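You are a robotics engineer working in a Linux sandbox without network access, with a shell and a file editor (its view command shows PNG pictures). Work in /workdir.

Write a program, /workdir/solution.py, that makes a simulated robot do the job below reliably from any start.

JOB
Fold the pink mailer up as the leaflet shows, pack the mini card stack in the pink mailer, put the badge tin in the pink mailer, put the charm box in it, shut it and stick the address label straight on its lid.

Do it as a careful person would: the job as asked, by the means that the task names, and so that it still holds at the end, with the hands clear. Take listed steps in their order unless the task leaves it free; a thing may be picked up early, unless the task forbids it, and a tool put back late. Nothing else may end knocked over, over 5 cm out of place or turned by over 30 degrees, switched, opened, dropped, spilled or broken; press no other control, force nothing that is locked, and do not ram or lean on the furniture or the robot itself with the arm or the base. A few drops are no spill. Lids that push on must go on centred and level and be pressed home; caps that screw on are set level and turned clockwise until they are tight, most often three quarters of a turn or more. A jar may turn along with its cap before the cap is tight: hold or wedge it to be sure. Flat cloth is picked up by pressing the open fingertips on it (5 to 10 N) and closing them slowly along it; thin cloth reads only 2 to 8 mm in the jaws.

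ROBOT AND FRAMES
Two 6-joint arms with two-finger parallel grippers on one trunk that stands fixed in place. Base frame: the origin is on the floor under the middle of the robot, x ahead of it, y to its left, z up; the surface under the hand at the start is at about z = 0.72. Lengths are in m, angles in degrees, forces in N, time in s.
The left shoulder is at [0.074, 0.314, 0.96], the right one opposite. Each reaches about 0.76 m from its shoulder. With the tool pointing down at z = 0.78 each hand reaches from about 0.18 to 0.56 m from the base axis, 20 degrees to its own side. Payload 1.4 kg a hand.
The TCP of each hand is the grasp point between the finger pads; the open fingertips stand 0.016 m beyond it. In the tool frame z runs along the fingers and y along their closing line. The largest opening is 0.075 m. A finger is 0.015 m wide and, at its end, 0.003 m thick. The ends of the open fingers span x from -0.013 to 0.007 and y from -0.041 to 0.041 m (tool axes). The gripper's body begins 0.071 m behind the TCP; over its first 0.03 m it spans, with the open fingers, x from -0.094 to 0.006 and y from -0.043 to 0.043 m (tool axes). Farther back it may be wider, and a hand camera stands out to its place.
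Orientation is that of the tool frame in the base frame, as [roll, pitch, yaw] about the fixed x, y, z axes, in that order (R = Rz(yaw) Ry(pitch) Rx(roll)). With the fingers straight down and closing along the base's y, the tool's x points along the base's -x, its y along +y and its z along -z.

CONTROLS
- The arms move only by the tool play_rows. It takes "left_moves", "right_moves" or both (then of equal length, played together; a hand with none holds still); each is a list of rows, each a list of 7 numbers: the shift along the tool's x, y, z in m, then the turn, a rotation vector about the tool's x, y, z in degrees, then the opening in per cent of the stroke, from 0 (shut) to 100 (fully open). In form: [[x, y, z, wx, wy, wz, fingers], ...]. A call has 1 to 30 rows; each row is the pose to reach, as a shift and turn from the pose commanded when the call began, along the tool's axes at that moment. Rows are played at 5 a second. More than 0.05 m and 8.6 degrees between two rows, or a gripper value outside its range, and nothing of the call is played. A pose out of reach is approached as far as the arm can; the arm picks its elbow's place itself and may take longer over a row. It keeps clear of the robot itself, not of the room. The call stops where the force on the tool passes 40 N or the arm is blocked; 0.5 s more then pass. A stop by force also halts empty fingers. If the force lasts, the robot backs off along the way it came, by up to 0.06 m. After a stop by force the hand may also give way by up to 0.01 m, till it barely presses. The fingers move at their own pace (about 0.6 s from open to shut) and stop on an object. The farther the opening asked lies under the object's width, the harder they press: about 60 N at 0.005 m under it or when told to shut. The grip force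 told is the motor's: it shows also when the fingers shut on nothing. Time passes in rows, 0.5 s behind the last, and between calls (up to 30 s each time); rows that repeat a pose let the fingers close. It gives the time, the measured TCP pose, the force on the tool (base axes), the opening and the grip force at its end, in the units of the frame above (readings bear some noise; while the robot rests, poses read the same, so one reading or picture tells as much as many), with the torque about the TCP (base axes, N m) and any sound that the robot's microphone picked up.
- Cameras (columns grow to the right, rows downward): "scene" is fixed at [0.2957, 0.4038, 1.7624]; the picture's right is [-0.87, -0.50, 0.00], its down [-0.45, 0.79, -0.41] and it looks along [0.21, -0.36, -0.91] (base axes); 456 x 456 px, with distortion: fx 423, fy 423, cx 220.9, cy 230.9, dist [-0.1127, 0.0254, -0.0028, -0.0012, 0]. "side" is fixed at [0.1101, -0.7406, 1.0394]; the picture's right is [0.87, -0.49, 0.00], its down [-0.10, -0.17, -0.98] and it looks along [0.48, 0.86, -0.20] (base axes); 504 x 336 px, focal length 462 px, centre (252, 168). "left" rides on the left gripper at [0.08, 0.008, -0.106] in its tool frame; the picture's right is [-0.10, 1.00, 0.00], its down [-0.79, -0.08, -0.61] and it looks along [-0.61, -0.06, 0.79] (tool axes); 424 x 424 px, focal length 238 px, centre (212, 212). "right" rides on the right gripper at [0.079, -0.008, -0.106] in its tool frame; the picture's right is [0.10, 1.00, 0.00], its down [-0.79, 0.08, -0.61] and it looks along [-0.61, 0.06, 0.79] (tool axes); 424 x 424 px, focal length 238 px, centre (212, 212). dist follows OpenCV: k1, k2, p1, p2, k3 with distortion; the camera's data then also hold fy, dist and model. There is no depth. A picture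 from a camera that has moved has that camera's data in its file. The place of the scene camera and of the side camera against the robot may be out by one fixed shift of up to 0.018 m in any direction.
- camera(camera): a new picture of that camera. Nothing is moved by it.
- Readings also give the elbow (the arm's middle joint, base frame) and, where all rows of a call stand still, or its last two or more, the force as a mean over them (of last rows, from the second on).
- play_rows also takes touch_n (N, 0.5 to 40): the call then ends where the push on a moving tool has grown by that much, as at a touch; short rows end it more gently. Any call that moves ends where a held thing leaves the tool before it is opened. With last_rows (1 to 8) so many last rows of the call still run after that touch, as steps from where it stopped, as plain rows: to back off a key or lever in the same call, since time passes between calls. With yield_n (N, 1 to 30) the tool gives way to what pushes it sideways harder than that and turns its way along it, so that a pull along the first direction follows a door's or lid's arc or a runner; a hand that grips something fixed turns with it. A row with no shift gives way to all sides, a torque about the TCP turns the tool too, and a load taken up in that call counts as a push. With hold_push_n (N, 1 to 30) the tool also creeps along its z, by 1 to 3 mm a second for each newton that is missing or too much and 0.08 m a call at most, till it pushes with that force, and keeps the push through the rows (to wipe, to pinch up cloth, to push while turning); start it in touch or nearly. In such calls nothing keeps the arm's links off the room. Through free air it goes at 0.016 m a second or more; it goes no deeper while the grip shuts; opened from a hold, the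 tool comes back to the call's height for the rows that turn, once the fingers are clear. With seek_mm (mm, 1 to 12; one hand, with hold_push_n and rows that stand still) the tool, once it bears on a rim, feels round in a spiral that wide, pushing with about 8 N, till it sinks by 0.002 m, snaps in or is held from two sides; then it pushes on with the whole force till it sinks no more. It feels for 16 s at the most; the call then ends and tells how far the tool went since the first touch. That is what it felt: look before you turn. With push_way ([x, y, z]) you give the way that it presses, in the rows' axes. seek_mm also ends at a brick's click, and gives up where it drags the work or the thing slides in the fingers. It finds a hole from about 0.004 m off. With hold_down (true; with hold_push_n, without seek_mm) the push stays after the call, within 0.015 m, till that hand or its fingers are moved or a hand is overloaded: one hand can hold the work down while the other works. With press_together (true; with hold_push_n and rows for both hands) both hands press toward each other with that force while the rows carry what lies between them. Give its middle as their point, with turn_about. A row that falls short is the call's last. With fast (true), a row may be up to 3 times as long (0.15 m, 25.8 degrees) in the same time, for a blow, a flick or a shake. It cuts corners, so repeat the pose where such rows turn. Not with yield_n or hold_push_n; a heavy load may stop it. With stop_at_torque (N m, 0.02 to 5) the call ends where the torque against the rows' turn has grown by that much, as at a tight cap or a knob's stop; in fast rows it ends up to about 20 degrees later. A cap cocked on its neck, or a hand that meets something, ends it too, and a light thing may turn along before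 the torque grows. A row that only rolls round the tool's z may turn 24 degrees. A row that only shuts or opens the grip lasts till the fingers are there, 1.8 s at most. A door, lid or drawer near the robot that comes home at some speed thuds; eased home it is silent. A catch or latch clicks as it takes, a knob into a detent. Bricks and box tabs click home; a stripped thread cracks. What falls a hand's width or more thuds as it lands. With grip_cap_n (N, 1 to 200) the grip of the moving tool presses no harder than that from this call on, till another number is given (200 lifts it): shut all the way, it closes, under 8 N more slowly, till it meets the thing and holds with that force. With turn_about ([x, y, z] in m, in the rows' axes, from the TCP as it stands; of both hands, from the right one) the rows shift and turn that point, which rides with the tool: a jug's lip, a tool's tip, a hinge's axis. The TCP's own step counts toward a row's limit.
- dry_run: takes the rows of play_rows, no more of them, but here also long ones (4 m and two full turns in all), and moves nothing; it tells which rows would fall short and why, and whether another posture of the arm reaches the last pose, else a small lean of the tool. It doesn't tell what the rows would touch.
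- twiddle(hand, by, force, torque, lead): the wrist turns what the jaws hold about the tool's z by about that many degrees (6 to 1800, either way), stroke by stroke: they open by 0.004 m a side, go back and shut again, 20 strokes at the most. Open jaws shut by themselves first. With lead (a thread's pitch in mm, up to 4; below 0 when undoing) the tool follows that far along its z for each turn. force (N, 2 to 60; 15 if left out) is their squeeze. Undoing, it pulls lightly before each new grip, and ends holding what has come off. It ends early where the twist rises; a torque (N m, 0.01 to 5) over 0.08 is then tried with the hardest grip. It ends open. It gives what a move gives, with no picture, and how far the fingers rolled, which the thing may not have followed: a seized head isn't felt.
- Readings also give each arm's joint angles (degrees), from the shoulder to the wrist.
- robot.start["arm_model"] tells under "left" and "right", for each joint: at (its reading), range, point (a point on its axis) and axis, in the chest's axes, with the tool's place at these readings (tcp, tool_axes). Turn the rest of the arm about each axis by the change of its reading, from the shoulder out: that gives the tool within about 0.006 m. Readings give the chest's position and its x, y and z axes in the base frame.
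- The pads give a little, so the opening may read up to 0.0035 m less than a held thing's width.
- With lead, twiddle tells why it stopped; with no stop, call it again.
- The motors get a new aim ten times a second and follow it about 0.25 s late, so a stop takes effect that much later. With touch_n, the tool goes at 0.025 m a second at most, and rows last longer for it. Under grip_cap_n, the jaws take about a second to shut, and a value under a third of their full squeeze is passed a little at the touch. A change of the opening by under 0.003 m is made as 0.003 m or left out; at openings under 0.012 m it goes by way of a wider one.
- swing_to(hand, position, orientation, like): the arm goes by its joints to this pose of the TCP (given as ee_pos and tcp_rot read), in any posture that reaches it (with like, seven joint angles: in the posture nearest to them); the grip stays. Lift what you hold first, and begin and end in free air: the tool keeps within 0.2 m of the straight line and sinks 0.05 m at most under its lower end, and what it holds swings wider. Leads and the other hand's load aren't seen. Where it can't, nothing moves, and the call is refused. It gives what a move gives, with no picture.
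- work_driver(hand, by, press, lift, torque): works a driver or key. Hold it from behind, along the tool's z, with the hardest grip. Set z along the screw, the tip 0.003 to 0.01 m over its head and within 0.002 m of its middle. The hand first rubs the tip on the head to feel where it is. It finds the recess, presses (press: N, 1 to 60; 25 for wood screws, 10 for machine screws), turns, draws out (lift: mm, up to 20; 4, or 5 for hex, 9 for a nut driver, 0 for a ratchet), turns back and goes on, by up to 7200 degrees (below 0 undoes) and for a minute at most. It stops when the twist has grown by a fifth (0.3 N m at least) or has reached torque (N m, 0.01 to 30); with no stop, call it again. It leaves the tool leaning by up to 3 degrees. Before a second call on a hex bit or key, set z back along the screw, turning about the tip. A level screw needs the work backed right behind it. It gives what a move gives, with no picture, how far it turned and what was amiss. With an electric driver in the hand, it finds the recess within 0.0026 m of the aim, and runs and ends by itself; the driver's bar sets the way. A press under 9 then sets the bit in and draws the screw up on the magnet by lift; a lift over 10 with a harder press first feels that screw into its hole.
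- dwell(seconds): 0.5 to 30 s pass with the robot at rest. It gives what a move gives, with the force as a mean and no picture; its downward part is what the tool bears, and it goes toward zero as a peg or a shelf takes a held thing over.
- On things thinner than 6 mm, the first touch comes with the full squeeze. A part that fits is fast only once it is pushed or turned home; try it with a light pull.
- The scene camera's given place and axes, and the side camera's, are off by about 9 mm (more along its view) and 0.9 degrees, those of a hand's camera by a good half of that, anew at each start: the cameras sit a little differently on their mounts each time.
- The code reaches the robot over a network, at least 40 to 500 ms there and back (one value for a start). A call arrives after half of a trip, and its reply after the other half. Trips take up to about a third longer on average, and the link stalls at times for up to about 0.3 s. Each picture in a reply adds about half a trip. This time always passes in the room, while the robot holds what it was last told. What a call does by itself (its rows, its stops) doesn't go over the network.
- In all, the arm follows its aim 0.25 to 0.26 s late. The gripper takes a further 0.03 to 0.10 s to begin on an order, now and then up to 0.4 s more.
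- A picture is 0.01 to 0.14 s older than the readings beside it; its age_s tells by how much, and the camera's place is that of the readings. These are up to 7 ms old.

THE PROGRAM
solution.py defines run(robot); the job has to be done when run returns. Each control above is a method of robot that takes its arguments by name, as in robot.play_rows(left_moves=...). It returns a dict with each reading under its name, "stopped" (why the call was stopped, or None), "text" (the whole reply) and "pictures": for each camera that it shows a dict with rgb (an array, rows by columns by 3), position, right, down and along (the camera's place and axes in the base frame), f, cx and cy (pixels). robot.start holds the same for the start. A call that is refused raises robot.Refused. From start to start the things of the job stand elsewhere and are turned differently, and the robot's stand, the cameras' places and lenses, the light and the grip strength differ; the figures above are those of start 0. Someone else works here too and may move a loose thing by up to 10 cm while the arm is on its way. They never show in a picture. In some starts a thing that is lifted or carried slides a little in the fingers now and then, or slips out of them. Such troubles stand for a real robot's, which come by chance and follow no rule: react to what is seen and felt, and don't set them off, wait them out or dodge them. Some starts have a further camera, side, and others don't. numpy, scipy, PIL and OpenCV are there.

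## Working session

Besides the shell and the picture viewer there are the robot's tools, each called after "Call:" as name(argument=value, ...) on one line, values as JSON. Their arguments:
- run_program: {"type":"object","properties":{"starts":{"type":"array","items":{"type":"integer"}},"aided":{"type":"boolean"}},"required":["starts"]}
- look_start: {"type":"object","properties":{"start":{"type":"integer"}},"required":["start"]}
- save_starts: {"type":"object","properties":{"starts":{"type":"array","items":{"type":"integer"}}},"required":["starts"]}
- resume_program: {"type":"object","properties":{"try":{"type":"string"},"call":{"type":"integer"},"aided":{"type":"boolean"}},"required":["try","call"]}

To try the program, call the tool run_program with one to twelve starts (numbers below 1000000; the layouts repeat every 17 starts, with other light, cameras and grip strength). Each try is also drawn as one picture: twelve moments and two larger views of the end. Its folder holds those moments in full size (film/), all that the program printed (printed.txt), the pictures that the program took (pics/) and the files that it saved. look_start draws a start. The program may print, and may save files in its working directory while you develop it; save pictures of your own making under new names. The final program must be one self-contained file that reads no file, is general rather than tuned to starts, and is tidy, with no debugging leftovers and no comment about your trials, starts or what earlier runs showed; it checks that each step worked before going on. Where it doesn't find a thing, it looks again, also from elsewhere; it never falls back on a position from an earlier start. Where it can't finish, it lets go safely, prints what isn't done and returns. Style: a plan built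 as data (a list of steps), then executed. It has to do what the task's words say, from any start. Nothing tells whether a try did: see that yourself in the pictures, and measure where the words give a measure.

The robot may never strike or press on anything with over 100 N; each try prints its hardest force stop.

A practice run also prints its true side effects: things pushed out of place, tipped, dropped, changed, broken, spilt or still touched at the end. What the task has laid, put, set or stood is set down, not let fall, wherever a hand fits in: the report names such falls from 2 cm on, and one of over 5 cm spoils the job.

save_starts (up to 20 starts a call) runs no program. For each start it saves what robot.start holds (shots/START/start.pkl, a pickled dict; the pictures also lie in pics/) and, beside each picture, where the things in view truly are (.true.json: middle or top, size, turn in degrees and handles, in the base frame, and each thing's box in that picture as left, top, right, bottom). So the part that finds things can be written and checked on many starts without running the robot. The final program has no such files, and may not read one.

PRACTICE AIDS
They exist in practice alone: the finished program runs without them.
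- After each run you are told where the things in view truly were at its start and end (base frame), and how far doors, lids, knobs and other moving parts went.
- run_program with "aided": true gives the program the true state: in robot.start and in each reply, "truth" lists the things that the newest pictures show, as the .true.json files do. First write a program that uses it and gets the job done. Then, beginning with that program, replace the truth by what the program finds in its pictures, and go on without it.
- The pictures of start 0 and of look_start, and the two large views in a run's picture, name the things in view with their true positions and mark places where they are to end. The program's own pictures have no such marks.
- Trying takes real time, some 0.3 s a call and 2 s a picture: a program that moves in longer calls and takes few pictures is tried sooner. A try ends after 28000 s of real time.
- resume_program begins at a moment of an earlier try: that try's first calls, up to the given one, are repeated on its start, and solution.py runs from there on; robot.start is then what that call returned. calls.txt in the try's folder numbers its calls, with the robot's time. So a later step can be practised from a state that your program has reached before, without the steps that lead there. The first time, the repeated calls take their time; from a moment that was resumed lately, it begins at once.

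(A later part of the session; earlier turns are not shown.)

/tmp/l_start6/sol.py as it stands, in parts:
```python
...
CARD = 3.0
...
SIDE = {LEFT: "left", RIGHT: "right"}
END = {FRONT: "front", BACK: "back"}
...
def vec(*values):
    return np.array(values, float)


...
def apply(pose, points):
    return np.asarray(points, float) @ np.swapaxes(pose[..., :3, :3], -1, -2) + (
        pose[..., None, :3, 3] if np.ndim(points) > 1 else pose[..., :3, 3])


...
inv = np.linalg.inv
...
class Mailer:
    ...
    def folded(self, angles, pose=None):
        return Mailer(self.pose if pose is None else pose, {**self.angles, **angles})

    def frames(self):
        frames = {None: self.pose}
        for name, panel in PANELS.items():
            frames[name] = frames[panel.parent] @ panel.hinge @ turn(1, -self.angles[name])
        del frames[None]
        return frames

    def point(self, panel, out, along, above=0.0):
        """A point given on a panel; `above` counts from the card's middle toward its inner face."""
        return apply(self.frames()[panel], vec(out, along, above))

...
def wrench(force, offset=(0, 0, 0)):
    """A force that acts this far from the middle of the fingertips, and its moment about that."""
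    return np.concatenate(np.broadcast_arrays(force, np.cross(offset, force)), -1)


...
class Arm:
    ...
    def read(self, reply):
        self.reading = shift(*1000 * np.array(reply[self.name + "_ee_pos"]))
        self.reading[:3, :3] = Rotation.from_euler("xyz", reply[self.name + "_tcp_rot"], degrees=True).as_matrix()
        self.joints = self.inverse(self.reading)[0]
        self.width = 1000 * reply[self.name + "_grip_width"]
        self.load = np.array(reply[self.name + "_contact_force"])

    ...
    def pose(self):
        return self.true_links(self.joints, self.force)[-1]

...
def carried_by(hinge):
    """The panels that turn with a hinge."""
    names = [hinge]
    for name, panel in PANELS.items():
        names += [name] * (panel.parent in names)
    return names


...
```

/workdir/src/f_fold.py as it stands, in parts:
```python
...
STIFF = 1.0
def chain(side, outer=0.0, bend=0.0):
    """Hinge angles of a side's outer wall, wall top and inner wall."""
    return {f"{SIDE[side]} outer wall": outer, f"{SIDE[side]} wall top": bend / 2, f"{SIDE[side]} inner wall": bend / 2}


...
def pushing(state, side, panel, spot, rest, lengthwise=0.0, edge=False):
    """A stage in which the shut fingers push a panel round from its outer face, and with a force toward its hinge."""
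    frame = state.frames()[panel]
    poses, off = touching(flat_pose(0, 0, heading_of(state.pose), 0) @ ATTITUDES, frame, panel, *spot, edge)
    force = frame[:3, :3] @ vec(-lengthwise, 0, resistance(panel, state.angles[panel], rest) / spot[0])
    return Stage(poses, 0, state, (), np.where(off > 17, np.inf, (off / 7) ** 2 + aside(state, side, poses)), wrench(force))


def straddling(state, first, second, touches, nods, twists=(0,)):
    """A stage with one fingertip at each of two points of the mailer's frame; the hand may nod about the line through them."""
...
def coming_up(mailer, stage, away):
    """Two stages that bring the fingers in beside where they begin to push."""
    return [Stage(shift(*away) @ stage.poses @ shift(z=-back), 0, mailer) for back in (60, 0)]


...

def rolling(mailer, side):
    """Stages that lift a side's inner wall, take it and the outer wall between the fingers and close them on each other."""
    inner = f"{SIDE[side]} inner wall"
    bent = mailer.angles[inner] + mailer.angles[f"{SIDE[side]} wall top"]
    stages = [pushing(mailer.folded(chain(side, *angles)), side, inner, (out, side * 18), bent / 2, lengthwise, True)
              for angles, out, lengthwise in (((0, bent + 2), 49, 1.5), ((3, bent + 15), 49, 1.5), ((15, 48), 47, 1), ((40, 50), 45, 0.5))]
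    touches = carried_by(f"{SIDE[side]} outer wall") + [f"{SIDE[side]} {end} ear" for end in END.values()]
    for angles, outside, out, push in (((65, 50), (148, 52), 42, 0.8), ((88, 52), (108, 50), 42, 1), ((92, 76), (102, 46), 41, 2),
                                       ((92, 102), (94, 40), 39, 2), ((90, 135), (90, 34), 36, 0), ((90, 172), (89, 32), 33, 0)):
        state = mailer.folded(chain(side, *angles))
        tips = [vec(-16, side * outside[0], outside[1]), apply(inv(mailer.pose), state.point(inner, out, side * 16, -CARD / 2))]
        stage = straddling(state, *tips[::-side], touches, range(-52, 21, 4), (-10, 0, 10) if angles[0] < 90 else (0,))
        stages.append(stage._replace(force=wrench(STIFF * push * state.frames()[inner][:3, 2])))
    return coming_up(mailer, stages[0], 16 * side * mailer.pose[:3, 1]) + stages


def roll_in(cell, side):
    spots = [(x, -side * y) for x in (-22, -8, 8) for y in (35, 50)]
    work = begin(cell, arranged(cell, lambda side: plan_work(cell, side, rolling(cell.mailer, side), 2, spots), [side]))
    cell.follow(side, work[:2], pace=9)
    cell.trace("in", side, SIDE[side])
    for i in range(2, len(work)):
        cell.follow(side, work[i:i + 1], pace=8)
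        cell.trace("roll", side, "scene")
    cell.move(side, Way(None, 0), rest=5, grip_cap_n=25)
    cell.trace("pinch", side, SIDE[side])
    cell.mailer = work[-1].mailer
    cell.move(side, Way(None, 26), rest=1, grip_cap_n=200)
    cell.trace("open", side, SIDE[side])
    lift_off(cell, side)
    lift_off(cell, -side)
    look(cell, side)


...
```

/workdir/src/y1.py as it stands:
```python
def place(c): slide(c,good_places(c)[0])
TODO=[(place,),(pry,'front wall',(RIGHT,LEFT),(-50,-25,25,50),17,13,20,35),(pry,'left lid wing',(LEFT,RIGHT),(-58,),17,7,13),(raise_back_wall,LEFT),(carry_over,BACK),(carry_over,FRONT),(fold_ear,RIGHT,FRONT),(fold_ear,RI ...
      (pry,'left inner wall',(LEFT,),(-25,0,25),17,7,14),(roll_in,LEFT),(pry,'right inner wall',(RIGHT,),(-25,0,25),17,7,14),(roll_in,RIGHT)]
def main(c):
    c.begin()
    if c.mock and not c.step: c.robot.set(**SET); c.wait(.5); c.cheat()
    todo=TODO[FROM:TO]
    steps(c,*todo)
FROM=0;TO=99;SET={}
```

```bash
cd /workdir && cat src/d_see.py src/e_things.py
```

```text
# ---------------------------------------------------------------- seeing the mailer

COLOURS = {"pink": (190, 146, 158), "wood": (175, 155, 122), "white": (205, 205, 205), "paper": (160, 156, 150),
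           "slate": (62, 66, 75), "blue": (55, 79, 110), "yellow": (195, 172, 68), "purple": (102, 70, 142),
           "teal": (50, 115, 118), "black": (32, 32, 33), "floor": (75, 58, 38), "red": (150, 85, 85)}


class Picture:
    """A picture, its camera's pose, and how pink each of its pixels is."""

    def __init__(self, data):
        self.rgb = np.asarray(data["rgb"], np.float32)
        self.focal, self.centre = vec(data["f"], data.get("fy", data["f"])), vec(data["cx"], data["cy"]) - 0.5
        self.distortion = np.zeros(5) if data.get("dist") is None else data["dist"]
        self.pose = self.given = camera_pose(data)
        red, green, blue = np.moveaxis(cv2.GaussianBlur(self.rgb, (0, 0), 0.6), -1, 0)
        magenta = np.sqrt(red * blue) - green
        clear = (magenta > 0.12 * green + 3) & (red > blue) & (red > 70)
        self.pink = magenta / (np.median(magenta[clear]) if clear.sum() > 200 else 35)
        self.cast = np.median(self.rgb[clear], axis=0) / COLOURS["pink"] if clear.sum() > 200 else np.ones(3)
        dark = (red < 0.42 * np.percentile(red, 85)) & (self.pink < 0.4)
        self.hidden = cv2.dilate(cv2.morphologyEx(dark.astype(np.uint8), cv2.MORPH_OPEN, np.ones((6, 6))), np.ones((7, 7)))
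        self.covered = np.pad(np.zeros(np.subtract(red.shape, 4), np.uint8), 2, constant_values=1)
        self.hidden |= self.covered

    @property
    def eye(self):
        return self.pose[:3, 3]

    def project(self, points):
        local = (points - self.eye) @ self.pose[:3, :3]
        x, y = np.moveaxis(np.clip(local[..., :2] / np.maximum(local[..., 2:], 1), -1.3, 1.3), -1, 0)
        k1, k2, p1, p2, k3 = self.distortion
        r = x * x + y * y
        radial = 1 + r * (k1 + r * (k2 + r * k3))
        return np.stack([x * radial + 2 * p1 * x * y + p2 * (r + 2 * x * x),
                         y * radial + 2 * p2 * x * y + p1 * (r + 2 * y * y)], -1) * self.focal + self.centre

    def at(self, image, pixels, order=1):
        return map_coordinates(image, np.moveaxis(pixels[..., ::-1], -1, 0), order=order, mode="nearest")

    def hide(self, centres, radii):
        """Mark the pixels that these balls cover."""
        depths = (centres - self.eye) @ self.pose[:3, 2]
        for pixel, radius, depth in zip(self.project(centres), radii, depths):
            if depth > 1.5 * radius + 20:
                cv2.circle(self.covered, tuple(int(round(p)) for p in pixel), int(self.focal[0] * (radius + 2) / depth + 1), 1, -1)
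        self.hidden |= self.covered


def card_model():
    """Points along all panels' outlines with their outward directions, and the planes that bound each panel."""
    owners, points, outward, planes = [], [], [], np.tile(vec(0, 0, 0, -1), (len(PANELS), 10, 1))
    for index, panel in enumerate(PANELS.values()):
        planes[index, :2] = (0, 0, 1, -CARD / 2), (0, 0, -1, -CARD / 2)
        for k, (a, b) in enumerate(zip(panel.outline, np.roll(panel.outline, -1, 0))):
            normal = np.r_[unit(b - a)[::-1] * (1, -1), 0]
            planes[index, 2 + k] = np.r_[normal, -normal[:2] @ a]
            count = int(np.linalg.norm(b - a) / 5)
            for share in (np.arange(count) + 0.5) / max(count, 1):
                owners.append(index), points.append(np.r_[a + (b - a) * share, 0]), outward.append(normal)
    return np.array(owners), np.array(points), np.array(outward), planes


OWNERS, OUTLINE, OUTWARD, PLANES = card_model()


def carried_by(hinge):
    """The panels that turn with a hinge."""
    names = [hinge]
    for name, panel in PANELS.items():
        names += [name] * (panel.parent in names)
    return names


CARRIED = {hinge: np.isin(list(PANELS), carried_by(hinge)) for hinge in PANELS}
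Edges = namedtuple("Edges", "owners points outward pixels normals slopes")


def first_hits(frames, eye, points):
    """For the lines of sight through points: the panel met first (-1 for none), and whether on one of its faces."""
    planes = (PLANES @ inv(frames)).reshape(-1, 4).astype(np.float32)
    rates = ((points - eye).astype(np.float32) @ planes[:, :3].T).reshape(-1, *PLANES.shape[:2])
    rates[np.abs(rates) < 1e-6] = 1e-6
    crossings = -(planes @ np.r_[eye, 1].astype(np.float32)).reshape(PLANES.shape[:2]) / rates
    entries, exits = np.where(rates < 0, crossings, 0), np.where(rates > 0, crossings, np.inf).min(-1)
    depths = entries.max(-1)
    depths[depths >= exits] = np.inf
    panels, rays = depths.argmin(1), np.arange(len(points))
    met = np.isfinite(depths[rays, panels])
    return np.where(met, panels, -1), met & (entries[rays, panels].argmax(-1) < 2)


def visible_edges(picture, mailer, among=slice(None)):
    """The points at which a pink face should border on something else in a picture."""
    frames = np.array(list(mailer.frames().values()))
    owners, own = OWNERS[among], frames[OWNERS[among]]
    points = own[:, :3, 3] + np.einsum("nij,nj->ni", own[:, :3, :3], OUTLINE[among])
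    outward = np.einsum("nij,nj->ni", own[:, :3, :3], OUTWARD[among])
    points += own[:, :3, 2] * CARD / 2 * np.sign(((picture.eye - points) * own[:, :3, 2]).sum(1))[:, None]
    pixels = picture.project(points)
    rates = np.stack([picture.project(points + step) - pixels for step in np.eye(3)], -1)
    along = np.einsum("nij,nj->ni", rates, np.cross(own[:, :3, 2], outward))
    normals = unit(along[:, ::-1] * (1, -1) + 1e-9)
    slopes = np.einsum("ni,nij->nj", normals, rates)
    scale = (slopes * outward).sum(1, keepdims=True)
    edges = Edges(owners, points, outward, pixels, normals * np.sign(scale), slopes * np.sign(scale))
    keep = np.flatnonzero((picture.at(picture.hidden, pixels, 0) == 0) & (np.abs(scale[:, 0]) > 0.15) & (np.linalg.norm(along, axis=1) > 0.15))
    step = outward[keep] / np.abs(scale[keep])
    keep = keep[(seen := ~first_hits(frames, picture.eye, points[keep] + 2.4 * step)[1])]
    inside, face = first_hits(frames, picture.eye, points[keep] - 2 * step[seen])
    return Edges(*[field[keep[face & (inside == owners[keep])]] for field in edges])


def edge_offsets(picture, edges, reach):
    """How far outward of each expected edge the pink ends in the picture, and how clearly."""
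    steps = np.arange(-reach - 2, reach + 2.1, 0.5)
    pixels = edges.pixels[:, None] + steps[:, None] * edges.normals[:, None]
    pink = picture.at(picture.pink, pixels)
    capped = np.clip(pink, 0, 0.8) / 0.8
    clearness = (capped[:, :-8] + capped[:, 1:-7] + capped[:, 2:-6]) / 3 - np.minimum(capped[:, 6:-2], capped[:, 8:])
    fall = pink[:, 2:-6] - pink[:, 6:-2]
    rating = np.clip(clearness, 0, 1) * np.clip(fall, 0, 1.5) * np.exp(-(steps[4:-4] / reach) ** 2) * (picture.at(picture.hidden, pixels[:, 4:-4], 0) == 0)
    rows, best = np.arange(len(pink)), np.clip(rating.argmax(1), 1, len(steps) - 10)
    before, peak, after = (fall[rows, best + k] for k in (-1, 0, 1))
    offsets = steps[4 + best] + np.clip(0.25 * (after - before) / np.maximum(2 * peak - before - after, 1e-3), -0.75, 0.75)
    return offsets, np.clip(clearness[rows, best], 0, 1) * (rating[rows, best] > 0.03)


def agreement(picture, mailer, among=slice(None), reach=2.5):
    """For each edge point that should be in view, how well the picture bears it out (0 to 1)."""
    offsets, clearness = edge_offsets(picture, visible_edges(picture, mailer, among), reach)
    return np.clip(clearness / 0.6, 0, 1) / (1 + (offsets / (0.7 * reach)) ** 4)


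def scan(picture, pose, ranges, steps, radius, template):
    """The pose, within ranges of x, y and heading, at which a template's points meet the highest values.

    For each step's size the template gives images, points in the thing's frame, and their weights.
    """
    scale = picture.focal[0] / np.linalg.norm(picture.eye - pose[:3, 3])
    for step in steps:
        sizes = vec(step, step, np.degrees(step / radius))
        x, y, heading = grid(*[np.arange(-n, n + 1) * size for n, size in zip(np.ceil(ranges / sizes), sizes)])
        poses, ratings = pose @ shift(x, y) @ turn(2, heading), 0
        for image, points, weights in template(step):
            blurred = cv2.GaussianBlur(image, (0, 0), max(0.5 * step * scale, 0.6))
            ratings += np.concatenate([picture.at(blurred, picture.project(apply(part, points)), int(step * scale < 1.5)) @ weights
                                       for part in np.array_split(poses, len(poses) // 2000 + 1)])
        pose, ranges = poses[ratings.argmax()], 1.4 * sizes * (np.asarray(ranges) > 0)
    return pose


def search(picture, mailer, distance, angle):
    """The mailer moved over the table, by up to this distance and angle, to where its outline suits the picture best."""
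    pink = np.where(picture.hidden, 0.5, np.clip(picture.pink * 2 - 0.5, 0, 1)).astype(np.float32)
    frames = np.array(list(mailer.frames().values()))
    points = frames[OWNERS, :3, 3] + np.einsum("nij,nj->ni", frames[OWNERS, :3, :3], OUTLINE)
    outward = np.einsum("nij,nj->ni", frames[OWNERS, :3, :3], OUTWARD)
    rim = np.flatnonzero(first_hits(frames, picture.eye, points + 10 * outward)[0] < 0)
    rim = rim[::len(rim) // 120 + 1]
    pairs = apply(inv(mailer.pose), np.concatenate([points[rim] - 9 * outward[rim], points[rim] + 9 * outward[rim]]))
    return mailer.folded({}, scan(picture, mailer.pose, (distance, distance, angle), (14, 6, 2.5), 170,
                                  lambda step: [(pink, pairs, np.repeat([1, -1], len(rim)))]))


def fit(picture, mailer, spread, hinges, reaches=(10, 7, 5, 4, 3, 3), start=None):
    """The mailer adjusted to a picture's edges, and the information that these hold on its pose and the named hinges.

    `spread` tells how unsure its pose is (shifts and turns in its own frame), `hinges` how unsure each angle.
    """
    weights, state = np.r_[spread, list(hinges.values())] ** -2.0, start or mailer
    for reach in reaches:
        edges, frames = visible_edges(picture, state), state.frames()
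        offsets, clearness = edge_offsets(picture, edges, reach)
        turning = [np.radians(np.cross(edges.points - frame[:3, 3], edges.slopes) @ frame[:3, :3])
                   for frame in [state.pose] + [frames[name] for name in hinges]]
        rates = np.column_stack([edges.slopes @ state.pose[:3, :3], turning[0]]
                                + [-rate[:, 1] * CARRIED[name][edges.owners] for name, rate in zip(hinges, turning[1:])])
        known = np.r_[six_of(inv(mailer.pose) @ state.pose), [state.angles[name] - mailer.angles[name] for name in hinges]]
        change = np.zeros(len(weights))
        for tolerance in np.linspace(reach, max(reach / 4, 0.8), 5):
            trust = 0.4 * clearness ** 2 / (1 + ((offsets - rates @ change) / tolerance) ** 2) ** 2
            information = rates.T @ (trust[:, None] * rates)
            change = np.linalg.solve(information + np.diag(weights), rates.T @ (trust * offsets) - weights * known)
        state = state.folded({name: state.angles[name] + step for name, step in zip(hinges, change[6:])}, state.pose @ pose_of(change[:6]))
    return state, information


# ---------------------------------------------------------------- calibrating

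ARM_SPREAD = np.repeat(vec(2, 2, 10, 1, 6, 0.6), 3)
SCENE_SPREAD = np.repeat(vec(14, 1.0), 3)
HAND_JITTER = np.repeat(vec(0.7, 0.2), 3)
SEEN_FINGERTIPS = vec((4.7, -39.2, 14.8), (4.7, 39.2, 14.8))
LINE_OF_SIGHT = unit(vec(-0.3, 0, 1))
Sighting = namedtuple("Sighting", "side picture joints mailer weight")


def photograph(cell, side=None):
    """A picture of one hand's camera or of the scene camera, with the camera's calibrated pose and the arms marked."""
    name = SIDE.get(side, "scene")
    for _ in range(4 if side else 0):
        before = cell.arms[side].reading
        cell.wait(0.5)
        if np.abs(cell.arms[side].reading - before).max() < 1:
            break
    picture = Picture(cell.call("camera", camera=name)["pictures"][name])
    picture.cast = cell.casts.setdefault(name, picture.cast)
    picture.pose = cell.arms[side].pose @ cell.arms[side].true_lens() if side else picture.given @ pose_of(cell.scene_error)
    for other in set(SIDE) - {side}:
        arm = cell.arms[other]
        links = arm.true_links(arm.joints)
        picture.hide(*arm.balls(links, arm.width))
        for a, b in zip(links[1:3], links[2:4]):
            picture.hide(np.linspace(a[:3, 3], b[:3, 3], 10), np.full(10, 35))
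    return picture


def viewing(cell, side, point, distances, attitudes, cost=0.0):
    """The best of the poses in which a hand's camera sees a point from one of these distances, clear of the fingers."""
    lens = cell.arms[side].lens[:3, 3]
    poses = np.concatenate([placed(attitudes, point, lens + distance * LINE_OF_SIGHT) for distance in distances])
    cost = (cost + np.zeros((len(distances), len(attitudes))) + np.arange(len(distances))[:, None]).ravel()
    return cell.choose(side, [Stage(poses, OPEN, cell.mailer, (), cost), Stage(shift(z=-35) @ poses, OPEN, cell.mailer)])[0].poses


def fingertip_pixels(pictures, arm):
    """Where the open fingers end in a hand's pictures; they are what stays dark in all of them."""
    light = np.percentile([picture.rgb.max(2) for picture in pictures], 75, axis=0).astype(np.float32)
    found = []
    for u, v in pictures[0].project(apply(pictures[0].pose @ inv(arm.lens), SEEN_FINGERTIPS)).astype(int) - 45:
        window = cv2.resize(light[v:v + 100, u:u + 90], None, fx=4, fy=4)
        labels = cv2.connectedComponents((window < (np.percentile(window, 2) + np.median(window[:200])) / 2).astype(np.uint8))[1]
        rows, columns = np.nonzero(labels == np.bincount(labels[-1], minlength=2)[1:].argmax() + 1)
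        if not len(rows) or rows.min() == 0:
            raise Trouble(f"the {arm.name} hand's fingertips are not seen")
        found.append((u + (columns[rows < rows.min() + 5].mean() + 0.5) / 4 - 0.5, v + rows.min() / 4 - 0.5))
    return np.array(found)


def sight(cell, side):
    """How the flat mailer lies before a camera, and how much that finding counts; None if it is not made out."""
    picture = photograph(cell, side)
    mailer, information = fit(picture, cell.mailer, (40, 40, 20, 4, 4, 8), {}, (16, 12, 9, 6, 4, 3, 2, 2), search(picture, cell.mailer, 42, 9))
    borne_out = agreement(picture, mailer)
    if borne_out.sum() < 35 or borne_out.mean() < 0.7:
        return None
    doubt = inv(information + 1e-4 * np.eye(6))
    if side:
        tool = inv(mailer.pose) @ cell.arms[side].pose
        lever = np.transpose([six_of(tool @ pose_of(step) @ inv(tool)) for step in np.diag(HAND_JITTER)])
        doubt += lever @ lever.T
    return Sighting(side, picture, side and cell.arms[side].joints, inv(picture.pose) @ mailer.pose, inv(np.linalg.cholesky(doubt)))


def explain(cell, sightings, fingertips):
    """Adjust the arms, the cameras and the mailer's place to all sightings; tells how badly each is then met."""
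    def misfits(values):
        cell.arms[LEFT].errors, cell.arms[RIGHT].errors, cell.scene_error, place = np.split(values, (18, 36, 42))
        cell.mailer = Mailer(flat_pose(*place))
        cameras = {None: iter([s.picture.given @ pose_of(cell.scene_error) for s in sightings if not s.side])}
        for side in {s.side for s in sightings} - {None}:
            arm = cell.arms[side]
            cameras[side] = iter(arm.true_links(np.array([s.joints for s in sightings if s.side == side]))[-1] @ arm.true_lens())
        parts = [s.weight @ six_of(inv(next(cameras[s.side]) @ s.mailer) @ cell.mailer.pose) for s in sightings]
        for side, (picture, pixels) in fingertips.items():
            seen = picture.project(apply(picture.pose @ inv(cell.arms[side].true_lens()), SEEN_FINGERTIPS))
            parts.append((seen - pixels).ravel() / 0.5)
        return np.concatenate(parts + [values[:42] / np.r_[ARM_SPREAD, ARM_SPREAD, SCENE_SPREAD]])

    start = np.r_[cell.arms[LEFT].errors, cell.arms[RIGHT].errors, cell.scene_error, cell.mailer.pose[:2, 3], heading_of(cell.mailer.pose)]
    best = least_squares(misfits, start, loss="soft_l1", f_scale=2.5, x_scale="jac", max_nfev=8).x
    return np.linalg.norm(misfits(best)[:6 * len(sightings)].reshape(-1, 6), axis=1)


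def varied_views(cell, side, count):
    """Poses for looking at the flat mailer whose joint angles differ as much as they can."""
    attitudes = ATTITUDES[-ATTITUDES[:, 2, 2] > cos(50)]
    lens = cell.arms[side].lens[:3, 3]
    poses = np.concatenate([placed(attitudes, apply(cell.mailer.pose, vec(x, side * y, 0)), lens + 250 * LINE_OF_SIGHT)
                            for x, y in ((-40, 0), (0, 90), (60, 0), (110, 40))])
    joints, cost = cell.rate(side, Stage(poses, OPEN, cell.mailer))
    good = np.flatnonzero(cost + cell.rate(side, Stage(shift(z=-45) @ poses, OPEN, cell.mailer))[1] < 1)
    if len(good) < count:
        raise Trouble(f"the {SIDE[side]} hand cannot get a view of the mailer")
    chosen = [good[np.linalg.norm(joints[good] - np.median(joints[good], axis=0), axis=1).argmin()]]
    while len(chosen) < count:
        chosen.append(good[np.linalg.norm((joints[good, None] - joints[chosen]) * (1, 1, 1, 1, 1, 0.6), axis=2).min(1).argmax()])
    return poses[chosen[:1] + sorted(chosen[1:], key=lambda i: joints[i, 5])]


def calibrate(cell):
    """Find the flat mailer and, by looking at it from many sides, the errors of the arms and of the cameras."""
    for side in SIDE:
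        cell.park(side)
    cell.mailer = search(photograph(cell), Mailer(flat_pose(360, -90, 0)), 240, 54)
    sightings, fingertips = [sight(cell, None)], {}
    if sightings[0] is None:
        raise Trouble("the flat mailer is not seen")
    for side in SIDE:
        for pose in varied_views(cell, side, 7):
            cell.travel(side, pose, OPEN)
            sightings += filter(None, [sight(cell, side)])
            misfits = explain(cell, sightings, fingertips)
        pictures = [s.picture for s in sightings if s.side == side]
        if len(pictures) < 5:
            raise Trouble(f"the {SIDE[side]} camera has too few good views of the mailer")
        fingertips[side] = pictures[0], fingertip_pixels(pictures, cell.arms[side])
        cell.park(side)
    misfits = explain(cell, sightings + list(filter(None, [sight(cell, None)])), fingertips)
    say("   misfits", misfits)
    if np.sort(misfits)[-2] > 6 or misfits[[0, -1]].max() > 6:
        raise Trouble("the pictures of the mailer do not agree")


# ---------------------------------------------------------------- following the mailer

def swept(picture, mailer, paths):
    """Of several ways in which the mailer may be folded, the one that the picture bears out best."""
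    return mailer.folded(max(paths, key=lambda angles: (agreement(picture, mailer.folded(angles), reach=3) - 0.4).sum()))


def span(hinge, low, high):
    """Angles of a hinge between two bounds, in steps that suit the length of what it carries."""
    step = 2 if hinge in ("back wall", "lid") or "outer" in hinge else 3.5
    return [{hinge: angle} for angle in np.arange(low, high + 1, step)]


def follow_mailer(picture, mailer, choices, moved, height):
    """The mailer as a picture shows it, how well it does, and how unsure the pose and the angles then are."""
    hinges = {name: 0.7 + angle / 25 for name, angle in list(mailer.angles.items())[1:] if angle > 2}
    hinges.update({name: 12 for paths in choices for name in paths[0]})
    spread = np.r_[moved, moved, height, height / 3, height / 3, moved / 2]
    state = search(picture, mailer, moved, moved / 3) if moved > 10 else mailer
    state = fit(picture, state, spread, hinges, (10, 7, 5))[0]
    for paths in choices:
        state = swept(picture, state, paths + [{}])
    guess = mailer.folded({name: state.angles[name] for paths in choices for name in paths[0]})
    state, information = fit(picture, guess, spread, hinges, (5, 4, 3, 3), state)
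    doubts = np.sqrt(np.diag(inv(information + np.diag(np.r_[spread, list(hinges.values())] ** -2.0))))
    return state, agreement(picture, state), dict(zip(hinges, doubts[6:]), pose=np.linalg.norm(doubts[[0, 1, 5]]))


def look(cell, side=None, choices=(), moved=14.0):
    """Bring the model of the mailer up to date with a new picture; tells how unsure its pose and angles remain.

    `choices` are lists of ways in which parts of it may be folded. If it is not where it was, it is looked for.
    """
    picture = photograph(cell, side)
    for reach in (moved, 130):
        guess = cell.mailer if reach == moved else search(photograph(cell), cell.mailer, reach, 36)
        state, borne_out, doubts = follow_mailer(picture, guess, choices, max(moved, 14 * (reach != moved)), 3.0 if side else 0.7)
        cell.looked(picture, state, borne_out, doubts)
        if borne_out.sum() > 25 and borne_out.mean() > 0.6:
            cell.mailer = state
            return doubts
    raise Trouble("the mailer is not made out")
# ---------------------------------------------------------------- seeing the other things

Face = namedtuple("Face", "colours points outward sides", defaults=((1, -1),))
Thing = namedtuple("Thing", "faces size centre ranges")


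def rim(corners, height, closed=True):
    """Points along an outline that runs anticlockwise, and their outward directions."""
    corners = np.array(corners, float)
    lines = list(zip(corners, np.roll(corners, -1, 0)))[:len(corners) - 1 + closed]
    gap = sum(np.linalg.norm(b - a) for a, b in lines) / 36
    spots = [(*(a + (b - a) * (k + 0.5) / n), height, *(unit(b - a)[::-1] * (1, -1)), 0)
             for a, b in lines for n in [max(round(np.linalg.norm(b - a) / gap), 1)] for k in range(n)]
    return np.split(np.array(spots), 2, axis=1)


def oblong(length, width, x=0.0):
    return [(x + a * length / 2, b * width / 2) for a, b in ((-1, -1), (1, -1), (1, 1), (-1, 1))]


def disc(diameter):
    return [(cos(angle) * diameter / 2, sin(angle) * diameter / 2) for angle in range(0, 360, 15)]


MAT_TOP, FEEDER_TOP, ITEM_HEIGHT = 6.0, 75.0, 16.0
LABEL_LENGTH, LABEL_WIDTH = 78.0, 54.0
ANYWHERE = (330, 650, 90)
THINGS = {
    "mat": Thing([Face(("blue",), *rim(oblong(280, 180), MAT_TOP))], (280, 180, MAT_TOP), 0, ANYWHERE),
    "address label": Thing([Face(("white", "paper"), *rim(oblong(LABEL_LENGTH, LABEL_WIDTH), FEEDER_TOP)),
                            Face(("slate",), *rim([(-8, -59), (104, -59), (104, 59), (-8, 59)], FEEDER_TOP, False), (1, 0))],
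                           (144, 118, FEEDER_TOP), 32, ANYWHERE),
    "leaflet": Thing([Face(("paper", "white", "red"), *rim([(50, 210), (0, 210), (0, -210), (50, -210)], 4, False), (1, 0)),
                      Face(("wood",), *rim([(0, 210), (0, -210)], 4, False), (-1, 1))], (160, 420, 300), 80, (220, 400, 25)),
    "table's edge": Thing([Face(("wood", "pink", "blue"), *rim([(0, 300), (0, -300)], 0, False))], (0, 0, 0), 0, (330, 0, 15)),
    "mini card stack": Thing([Face(("white", "paper", "teal"), *rim(oblong(85, 54), MAT_TOP + 11))],
                             (85, 54, MAT_TOP + ITEM_HEIGHT), 0, (220, 220, 90)),
    "badge tin": Thing([Face(("yellow",), *rim(disc(42), MAT_TOP + ITEM_HEIGHT))], (52, 52, MAT_TOP + ITEM_HEIGHT), 0, (220, 220, 0)),
    "charm box": Thing([Face(("purple",), *rim(oblong(62, 42), MAT_TOP + 9))], (62, 42, MAT_TOP + ITEM_HEIGHT), 0, (220, 220, 90))}
ITEMS = ("mini card stack", "badge tin", "charm box")


def likeness(picture, colours):
    """How surely each pixel has one of these colours rather than another one that there is to see."""
    apart = np.log(cv2.GaussianBlur(picture.rgb, (0, 0), 0.5) / picture.cast + 8)[..., None, :] - np.log(np.add(list(COLOURS.values()), 8))
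    light = apart.mean(-1)
    squares = ((apart - light[..., None]) ** 2).sum(-1) / 0.12 ** 2 + (light / 0.35) ** 2
    odds = np.exp(squares.min(-1, keepdims=True) - squares)
    return np.where(picture.covered, 0.3, odds @ np.isin(list(COLOURS), colours) / odds.sum(-1)).astype(np.float32)


def locate(picture, name, near, ranges):
    """Where a picture shows a thing, within ranges of x, y and heading from a pose; None if it is not made out there."""
    thing = THINGS[name]
    images = [likeness(picture, face.colours) for face in thing.faces]
    radius = max(np.linalg.norm(thing.faces[0].points[:, :2], axis=1))
    pixel = np.linalg.norm(picture.eye - near[:3, 3]) / picture.focal[0]
    steps = np.geomspace(min(radius / 4, 16), pixel / 5, 5)

    def template(step):
        depth = np.clip(step, 1.6 * pixel, None) + 1.5
        return [(image, np.concatenate([face.points - depth * face.outward, face.points + depth * face.outward]),
                 np.repeat(face.sides, len(face.points)) / len(face.points)) for image, face in zip(images, thing.faces)]

    pose = scan(picture, near, ranges, steps, radius, template)
    picture.rating = min(picture.at(image, picture.project(apply(pose, points))) @ weights for image, points, weights in template(pixel))
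    return pose if picture.rating > 0.4 else None


def note_place(cell, name, pose):
    thing = THINGS[name]
    cell.places[name] = pose
    if thing.size[2]:
        cell.blocks[name] = Block(pose @ shift(thing.centre, 0, thing.size[2] / 2), thing.size)


def survey(cell, picture, names):
    """Find things in a picture of the whole table; tells which of them it does not show."""
    missing = []
    for name in names:
        near = cell.places.get("mat") if name in ITEMS else None
        ranges = THINGS[name].ranges if near is not None or name not in ITEMS else (*ANYWHERE[:2], THINGS[name].ranges[2])
        pose = locate(picture, name, flat_pose({"leaflet": 740, "table's edge": 150}.get(name, 450), 0, 0) if near is None else near, ranges)
        if pose is None:
            missing.append(name)
        else:
            note_place(cell, name, pose)
    return missing
```

```bash
cd /workdir && python3 - <<'E'
import re
s=open('src/f_fold.py').read()
a=s.index('def rolling('); b=s.index('def roll_in(')
s=s[:a]+'''def rolling(mailer, side):
    """Stages that plough a side's outer wall up against the ears, go over its top and pinch the inner wall against it."""
    outer, inner = f"{SIDE[side]} outer wall", f"{SIDE[side]} inner wall"
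    raised, bent = mailer.angles[outer], mailer.angles[inner] + mailer.angles[f"{SIDE[side]} wall top"]

    def push(panel, angle, bend, out, lengthwise=0.0):
        return pushing(mailer.folded(chain(side, angle, bend)), side, panel, (out, side * 16), raised if panel == outer else bent / 2,
                       lengthwise, angle < 40)

    stages = [push(inner, angle, bent + more, out, lengthwise)
              for angle, more, out, lengthwise in ((0, 2, 49, 1.5), (8, 9, 47, 1.5), (22, 12, 35, 1), (35, 10, 15, 0.5)) if angle + 8 > raised]
    stages += [push(outer, angle, bent, 52) for angle in (max(raised + 2, 50), 72, 92)]
    stages += [push(inner, *values) for values in ((85, 40, 20), (81, 60, 32), (76, 85, 35))]
    touches = carried_by(outer) + [f"{SIDE[side]} {end} ear" for end in END.values()]
    for angles, outside, out, force in (((76, 85), (129, 68), 35, 1), ((76, 90), (126, 50), 35, 1), ((84, 104), (98, 46), 35, 0.5),
                                        ((90, 135), (90, 37), 34, 0), ((90, 172), (89, 32), 33, 0)):
        state = mailer.folded(chain(side, *angles))
        tips = [vec(-16, side * outside[0], outside[1]), apply(inv(mailer.pose), state.point(inner, out, side * 16, -CARD / 2))]
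        stage = straddling(state, *tips[::-side], touches, range(-52, 21, 4), (-10, 0, 10) if angles[0] < 90 else (0,))
        stages.append(stage._replace(force=wrench(STIFF * force * state.frames()[inner][:3, 2])))
    return coming_up(mailer, stages[0], 16 * side * mailer.pose[:3, 1]) + stages


'''+s[b:]
open('src/f_fold.py','w').write(s)
E
cat dev/m.sh; time dev/m.sh 6 x_dev.py y1.py film=3 "G={'FROM':10,'TO':12,'SET':dict(fw=76,bw=76,llw=10,lfe=85,lbe=85,rfe=85,rbe=85),'VERBOSE':1,'STEP':0}" "pose=(.393,-.044,15)" mu_table=.9 mu_finger=.6 2>&1 | cut -c1-220 | tail -32
```

```text
#!/bin/bash
cd /workdir; python3 dev/loc2.py "$@" 2>&1 | grep -v '^  File\|^    [a-z~^]\|^ *[~^]\|^Traceback' | sed 's/ 721.4\]/]/; s/ 0\.0 / /' | cut -c1-${W:-230}
   level [-0.2 -0. ]
   level [-0.2 -0. ]
#10 t16 in 53 tip[ 24.1 185.    5.3] err[-0.9 -0.3  0. ] F[ 0.3 -0.1 18.4] w67.1 lag [62. 11.] | [393.1 -44.3 721.5] 15.0 fw=76 bw=75 lfe=85 lbe=85 llw=10 rfe=85 rbe=85
#11 t18 up tip[ 23.1 179.2  24. ] err[-1.9  5.9 -2.8] F[ 0.9  7.4 13.9] w56.9 lag [34.  4.] | [392.9 -46.3 721.5] 15.1 fw=76 bw=75 l=-0.6 lfe=85 lbe=85 liw=37 llw=10 rfe=85 rbe=85
   level [-0.2 -0.1]
   level [-0.2 -0.1]
#19 t28 in 51 tip[ 23.8 184.2   5.4] err[-1.2 -1.   0.1] F[-1.1  1.7 19. ] w63.4 lag [57. 10.] | [392.9 -47.2 721.5] 15.1 fw=76 bw=75 l=-0.7 lfe=85 lbe=85 liw=15 llw=10 rfe=85 rbe=85
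#20 t30 up tip[ 23.1 177.7  23.6] err[-1.9  6.3 -1.9] F[ 0.5  7.3 15.9] w55.5 lag [35.  4.] | [392.8 -48.4 721.5] 15.1 fw=76 bw=75 l=-0.8 lfe=85 lbe=85 liw=53 llw=10 rfe=85 rbe=85
#24 t35 done | [392.6 -48.7] 15.2 fw=76 bw=75 l=-0.8 lfe=85 lbe=85 liw=24 llw=10 rfe=85 rbe=85
>> roll_in 1
   thread left 0.7s room 6 effort 26 {'table': (-2, 1)} -20/-90/70 0/-6/20
   thread right 0.9s room 48 effort 5 {} 80/90/24
#29 t50 in tip[-16.2 220.9  19.2] err[-0.2  0.1  0.3] F[3.1 7.7 4.7] w0.0 lag [6. 1.] | [392.6 -48.7] 15.2 fw=76 bw=75 l=-0.7 lfe=85 lbe=85 liw=24 llw=10 rfe=85 rbe=85
#30 t51 roll tip[-16.5 204.2  18.6] err[-0.5 -0.6 -0.3] F[4.6 6.5 3.6] w-0.0 lag [6. 1.] | [392.6 -48.7] 15.2 fw=76 bw=75 l=-0.7 lfe=85 lbe=85 low=0.6 lwt=2.0 liw=26 llw=10 rfe=85 rbe=85
#31 t52 roll tip[-16.6 195.7  38.6] err[-0.6 -0.4 -1.2] F[ 3.6  3.  -5.6] w-0.0 lag [2. 0.] | [392.6 -48.7] 15.2 fw=76 bw=75 l=-0.7 lfe=85 lbe=85 low=8.7 lwt=4.6 liw=28 llw=10 rfe=85 rbe=85
#32 t54 roll tip[-16.5 174.6  55.9] err[-0.5  0.2 -1. ] F[ 4.8  1.8 -4.7] w-0.0 lag [3. 1.] | [392.6 -48.7] 15.2 fw=76 bw=75 l=-0.7 lfe=85 lbe=85 low=18 lwt=12 liw=33 llw=10 rfe=85 rbe=85
#33 t55 roll tip[-16.9 153.2  56.3] err[-0.9  0.1  0.6] F[-1.   5.7  6.6] w0.0 lag [4. 1.] | [392.6 -48.7] 15.2 fw=76 bw=75 l=-0.7 lfe=85 lbe=85 low=21 lwt=30 liw=42 llw=10 rfe=85 rbe=85
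#34 t57 roll tip[-16.2 125.2  41.4] err[-0.2 -0.8  3.7] F[ 2.   3.  -3.9] w-0.0 lag [2. 1.] | [392.6 -48.7] 15.2 fw=76 bw=75 l=-0.7 lfe=85 lbe=85 low=16 lwt=78 liw=62 llw=10 rfe=85 rbe=85
#35 t58 roll tip[-14.6 105.7  54.4] err[ 1.4 -2.6  4.8] F[-0.4  3.6 -3.9] w-0.0 lag [6. 1.] | [392.6 -48.7] 15.2 fw=76 bw=75 l=-0.7 lfe=90 lbe=90 low=26 lwt=74 liw=61 llw=10 rfe=85 rbe=85
#36 t60 roll tip[-15.   86.1  58.8] err[ 1.  -3.7  5.2] F[-0.2  3.1 -4. ] w-0.0 lag [5. 1.] | [392.6 -48.7] 15.2 fw=76 bw=75 l=-0.7 lfe=90 lbe=90 low=25 lwt=74 liw=64 llw=10 rfe=85 rbe=85
#37 t61 roll tip[-16.5  81.5  88.5] err[-0.5 -0.6 -0.1] F[ 0.1  2.3 -5. ] w-0.0 lag [6. 1.] | [392.6 -48.7] 15.1 fw=76 bw=75 l=-0.7 lfe=86 lbe=86 low=9 lwt=39 liw=31 llw=10 rfe=85 rbe=85
#38 t63 roll tip[-17.   72.1  91.2] err[-1.   0.  -0.9] F[ 0.7  1.1 -5.6] w-0.0 lag [6. 1.] | [392.6 -48.7] 15.1 fw=76 bw=75 l=-0.7 lfe=86 lbe=86 low=9 lwt=39 liw=31 llw=10 rfe=85 rbe=85
#39 t64 roll tip[-18.   69.6  80.4] err[-2.   1.6 -2.5] F[-1.8  6.1  1.3] w-0.0 lag [4. 1.] | [392.6 -48.7] 15.1 fw=76 bw=75 l=-0.7 lfe=86 lbe=86 low=9 lwt=39 liw=31 llw=10 rfe=85 rbe=85
#40 t66 roll tip[-17.3  98.6  73.4] err[-1.3  0.3 -1.4] F[-2.   5.4  1.7] w62.9 lag [3. 1.] | [392.6 -48.7] 15.1 fw=76 bw=75 l=-0.7 lfe=86 lbe=86 low=9 lwt=39 liw=30 llw=10 rfe=85 rbe=85
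#41 t67 roll tip[-17.5  97.7  62.3] err[-1.5  1.6 -2. ] F[ 0.1 -0.8  4. ] w66.2 lag [6. 1.] | [392.6 -48.7] 15.1 fw=76 bw=75 l=-0.7 lfe=86 lbe=86 low=9 lwt=39 liw=30 llw=10 rfe=85 rbe=85
#42 t68 roll tip[-17.1  78.2  54.5] err[-1.1  1.7 -1.3] F[-1.2  5.9  0.9] w47.3 lag [4. 1.] | [392.6 -48.7] 15.1 fw=76 bw=75 l=-0.7 lfe=86 lbe=86 low=9 lwt=39 liw=30 llw=10 rfe=85 rbe=85
#43 t69 roll tip[-16.1  73.   41.2] err[-0.1 -0.3  0.6] F[-1.8  6.5  1.8] w34.1 lag [4. 1.] | [392.6 -48.7] 15.1 fw=76 bw=75 l=-0.7 lfe=86 lbe=86 low=9.0 lwt=39 liw=30 llw=10 rfe=85 rbe=85
#44 t70 roll tip[-16.2  81.8  32.6] err[-0.2 -0.3  0.4] F[-1.6  6.3  2. ] w13.8 lag [3. 1.] | [392.6 -48.7] 15.1 fw=76 bw=75 l=-0.7 lfe=87 lbe=85 low=9.0 lwt=38 liw=30 llw=10 rfe=85 rbe=85
#45 t72 pinch tip[-16.2  84.8  32.5] err[-0.2  2.7  0.3] F[-1.2  3.6  1.7] w3.3 lag [4. 0.] | [392.6 -48.7] 15.1 fw=76 bw=75 l=-0.7 lfe=90 lbe=85 low=9.0 lwt=38 liw=30 llw=10 rfe=85 rbe=85
#46 t73 open tip[-16.   84.3  32.7] err[-0.   2.2  0.4] F[-1.4  3.6  2.8] w26.0 lag [4. 0.] | [392.6 -48.7] 15.1 fw=76 bw=75 l=-0.7 lfe=86 lbe=85 low=9.0 lwt=38 liw=30 llw=10 rfe=85 rbe=85
#48 t77 done | [392.6 -48.7] 15.1 fw=76 bw=75 l=-0.7 lfe=86 lbe=85 low=8.9 lwt=38 liw=30 llw=10 rfe=85 rbe=85
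near {'d': 0.013, 'who': ('left_rail', 'right_rail'), 'call': 45} hits [('lrail', 'left_inner_wall')]
real	0m6.918s
user	0m7.130s
sys	0m0.109s
```

```bash
cd /workdir && python3 - <<'E'
s=open('src/f_fold.py').read()
a=s.index('    def push(panel, angle, bend, out, lengthwise=0.0):'); b=s.index("    stages += [push(inner, *values)")
s=s[:a]+'''    def push(panel, angle, bend, out, lengthwise=0.0, along=16):
        return pushing(mailer.folded(chain(side, angle, bend)), side, panel, (out, side * along), raised if panel == outer else bent / 2,
                       lengthwise, angle < 10)

    stages = [push(*values) for values in ((inner, 0, bent + 2, 49, 1.5), (inner, 7, max(bent + 8, 32), 40, 1, -10), (inner, 15, max(bent + 8, 37), 12, 0.5, 25),
                                           (outer, 24, max(bent + 4, 36), 58, 0.5, -10)) if values[1] + 6 > raised]
    stages += [push(outer, angle, max(bent, 76 - angle), 54) for angle in (max(raised + 2, 48), 72, 92)]
'''+s[b:]
open('src/f_fold.py','w').write(s)
E
for mu in 1 .2; do dev/m.sh 6 x_dev.py y1.py film=3 "G={'FROM':10,'TO':12,'SET':dict(fw=76,bw=76,llw=10,lfe=85,lbe=85,rfe=85,rbe=85),'VERBOSE':2,'STEP':0}" "pose=(.393,-.044,15)" mu_table=.9 mu_finger=$mu 2>&1 | sed -n '/>> roll/,$p' | sed 's/ F\[.*\] w/ w/; s/lag.*fw=/fw=/; s/llw.*//' | cut -c1-200 ; done
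```

```text
>> roll_in 1
   thread left 0.7s room 7 effort 35 {'table': (-2, 2), 'mailer': (-3, 5)} -20/-90/70 -40/-90/70 -40/-82/60 -20/-80/48 -20/-67/36 -8/-41/23 3/-64/28 3/-63/27 2/-36/20 0/-6/20
   thread right 0.9s room 49 effort 5 {} 80/90/24
#29 t50 in tip[-16.2 221.1  18.8] err[-0.2  0.1  0.3] w0.0 fw=76 bw=75 l=-0.7 lfe=85 lbe=85 liw=23 
#30 t51 roll tip[-16.6 204.4  18.2] err[-0.6 -0.6 -0.3] w-0.0 fw=76 bw=75 l=-0.7 lfe=85 lbe=85 lwt=2.2 liw=26 
#31 t53 roll tip[  8.6 191.4  32.1] err[-1.4 -0.4 -0.6] w-0.0 fw=76 bw=75 l=-0.7 lfe=85 lbe=85 low=7.7 lwt=4.6 liw=28 
#32 t55 roll tip[-23.7 165.9  29.1] err[ 1.3 -0.3  1. ] w-0.0 fw=76 bw=75 l=-0.7 lfe=85 lbe=85 low=18 lwt=6.3 liw=29 
#33 t57 roll tip[  8.2 143.8  19.5] err[-1.8 -0.   0.2] w-0.0 fw=76 bw=75 l=-0.7 lfe=85 lbe=85 low=26 lwt=2.0 liw=24 
#34 t58 roll tip[-11.7 127.9  38.9] err[ 4.3 -0.3  0.7] w-0.0 fw=76 bw=75 l=-0.7 lfe=85 lbe=85 low=49 lwt=0.7 liw=24 
#35 t60 roll tip[-13.  109.2  51.4] err[ 3.   0.  -0.1] w-0.0 fw=76 bw=75 l=-0.7 lfe=85 lbe=85 low=73 lwt=0.7 liw=24 
#36 t61 roll tip[-13.4  90.8  55.6] err[ 2.6  1.  -0. ] w-0.0 fw=76 bw=75 l=-0.7 lfe=96 lbe=95 low=92 lwt=0.6 liw=24 
#37 t63 roll tip[-14.5  84.4  85.4] err[ 1.5  2.4 -3.1] w-0.0 fw=76 bw=75 l=-0.6 lfe=88 lbe=88 low=86 lwt=12 liw=30 
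#38 t64 roll tip[-15.1  73.5  90.8] err[ 0.9  1.4 -1.3] w0.0 fw=76 bw=75 l=-0.6 lfe=88 lbe=88 low=86 lwt=18 liw=33 
#39 t66 roll tip[-15.3  68.2  83.6] err[0.7 0.2 0.6] w0.0 fw=76 bw=75 l=-0.6 lfe=88 lbe=88 low=85 lwt=33 liw=40 
#40 t67 roll tip[-15.2  99.   75.4] err[0.8 0.7 0.6] w63.0 fw=76 bw=75 l=-0.6 lfe=86 lbe=86 low=40 lwt=40 liw=39 
#41 t68 roll tip[-10.1  96.9  67.1] err[5.9 0.8 2.8] w66.2 fw=76 bw=75 l=-0.6 lfe=86 lbe=86 low=32 lwt=64 liw=54 
#42 t70 roll tip[-9.5 92.8 65.2] err[ 6.5 16.3  9.4] w47.5 fw=76 bw=75 l=-0.5 lfe=105 lbe=104 low=41 lwt=98 liw=20 
#43 t71 roll tip[-9.8 85.7 64.5] err[ 6.2 12.3 23.9] w34.3 fw=81 bw=74 l=-1.0 lfe=139 lbe=125 low=52 lwt=98 liw=19 
#44 t72 roll tip[-9.9 84.5 65.8] err[ 6.1  2.4 33.5] w13.9 fw=86 bw=73 l=-1.0 lfe=158 lbe=130 low=62 lwt=82 liw=34 
#45 t74 pinch tip[-9.7 78.  66.4] err[ 6.3 -4.1 34.1] w0.3 fw=85 bw=72 l=-0.8 lfe=150 lbe=126 low=62 lwt=81 liw=34 
#46 t75 open tip[-9.4 67.2 68.3] err[  6.6 -14.9  36. ] w26.1 fw=82 bw=70 l=-0.7 lfe=134 lbe=118 low=60 lwt=80 liw=35 
#48 t79 done | [391.3 -47.4] 15.1 fw=77 bw=76 lfe=89 lbe=86 low=47 lwt=50 liw=25 
near {'d': 0.012, 'who': ('left_rail', 'right_rail'), 'call': 46} hits []
>> roll_in 1
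   thread left 0.7s room 7 effort 34 {'table': (-2, 5), 'mailer': (-3, 5)} -20/-90/70 -40/-90/70 -40/-82/60 -20/-80/48 -20/-67/36 -7/-36/27 4/-56/30 3/-55/29 2/-30/23 0/-5/24
   thread right 0.9s room 51 effort 7 {'mailer': (-3, 18)} 80/60/24
#29 t51 in tip[-16.2 220.8  19.7] err[-0.2  0.1  0.3] w0.0 fw=76 bw=75 l=-0.7 lfe=85 lbe=85 liw=24 
#30 t52 roll tip[-16.6 204.1  19.1] err[-0.6 -0.6 -0.3] w-0.0 fw=76 bw=75 l=-0.7 lfe=85 lbe=85 low=0.8 lwt=1.8 liw=26 
#31 t54 roll tip[  9.1 191.2  32.4] err[-0.9 -0.5 -0.7] w-0.0 fw=76 bw=75 l=-0.7 lfe=85 lbe=85 low=8.1 lwt=4.0 liw=28 
#32 t56 roll tip[-24.6 165.6  28.7] err[ 0.4 -0.6  0.6] w-0.0 fw=76 bw=75 l=-0.7 lfe=85 lbe=85 low=18 lwt=4.8 liw=28 
#33 t58 roll tip[  9.  143.5  19.6] err[-1.  -0.3  0.3] w-0.0 fw=76 bw=75 l=-0.7 lfe=85 lbe=85 low=26 lwt=2.0 liw=25 
#34 t59 roll tip[-14.3 128.   38.6] err[ 1.7 -0.2  0.4] w-0.0 fw=76 bw=75 l=-0.7 lfe=85 lbe=85 low=49 liw=25 
#35 t61 roll tip[-15.5 109.1  51.6] err[ 0.5 -0.1  0.2] w-0.0 fw=76 bw=75 l=-0.7 lfe=85 lbe=85 low=73 lwt=0.5 liw=25 
#36 t62 roll tip[-15.6  90.5  55.9] err[0.4 0.7 0.3] w-0.0 fw=76 bw=75 l=-0.7 lfe=97 lbe=97 low=92 lwt=0.5 liw=25 
#37 t64 roll tip[-16.   82.9  87.8] err[-0.   0.8 -0.7] w0.0 fw=76 bw=74 l=-0.6 lfe=88 lbe=88 low=85 lwt=13 liw=31 
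#38 t65 roll tip[-15.7  72.5  91.9] err[ 0.3  0.4 -0.2] w0.0 fw=76 bw=74 l=-0.6 lfe=87 lbe=87 low=82 lwt=23 liw=37 
#39 t66 roll tip[-15.9  68.1  83.5] err[0.1 0.1 0.5] w-0.0 fw=76 bw=74 l=-0.6 lfe=86 lbe=86 low=80 lwt=37 liw=43 
#40 t68 roll tip[-17.5  99.4  73.1] err[-1.5  1.2 -1.7] w62.9 fw=76 bw=74 l=-0.6 lfe=86 lbe=86 low=50 lwt=25 liw=26 
#41 t69 roll tip[-17.9  98.8  61.7] err[-1.9  2.6 -2.6] w66.2 fw=76 bw=74 l=-0.7 lfe=86 lbe=86 low=50 lwt=23 liw=25 
#42 t70 roll tip[-18.1  85.8  53.6] err[-2.1  9.4 -2.2] w47.6 fw=76 bw=75 l=-0.7 lfe=86 lbe=86 low=67 lwt=18 liw=27 
#43 t72 roll tip[-11.5  68.7  63.1] err[ 4.5 -4.6 22.5] w34.9 fw=74 bw=74 lfe=107 lbe=106 low=94 lwt=-28 liw=41 
#44 t73 roll tip[-5.3 74.  69.9] err[10.7 -8.1 37.6] w14.5 fw=68 bw=68 l=-0.9 lfe=111 lbe=110 low=98 lwt=-12 liw=11 
#45 t75 pinch tip[-4.7 76.6 70. ] err[11.3 -5.5 37.8] w2.9 fw=62 bw=61 l=-0.9 lfe=112 lbe=112 low=101 lwt=-14 
#46 t76 open tip[-4.1 65.5 70.8] err[ 11.9 -16.6  38.5] w26.2 fw=61 bw=60 l=-1.7 lfe=111 lbe=110 low=100 lwt=-16 liw=11 
#48 t80 done | [399.7 -72.7 725.7] 22.6 4.7 fw=76 bw=74 l=-0.6 lfe=86 lbe=86 low=63 lwt=-6.8 liw=26 
near {'d': 0.02, 'who': ('left_rail', 'right_rail'), 'call': 46} hits [('lf-1_1', 'left_inner_wall'), ('lf1_1', 'left_inner_wall'), ('lrail', 'left_inner_wall')]
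```

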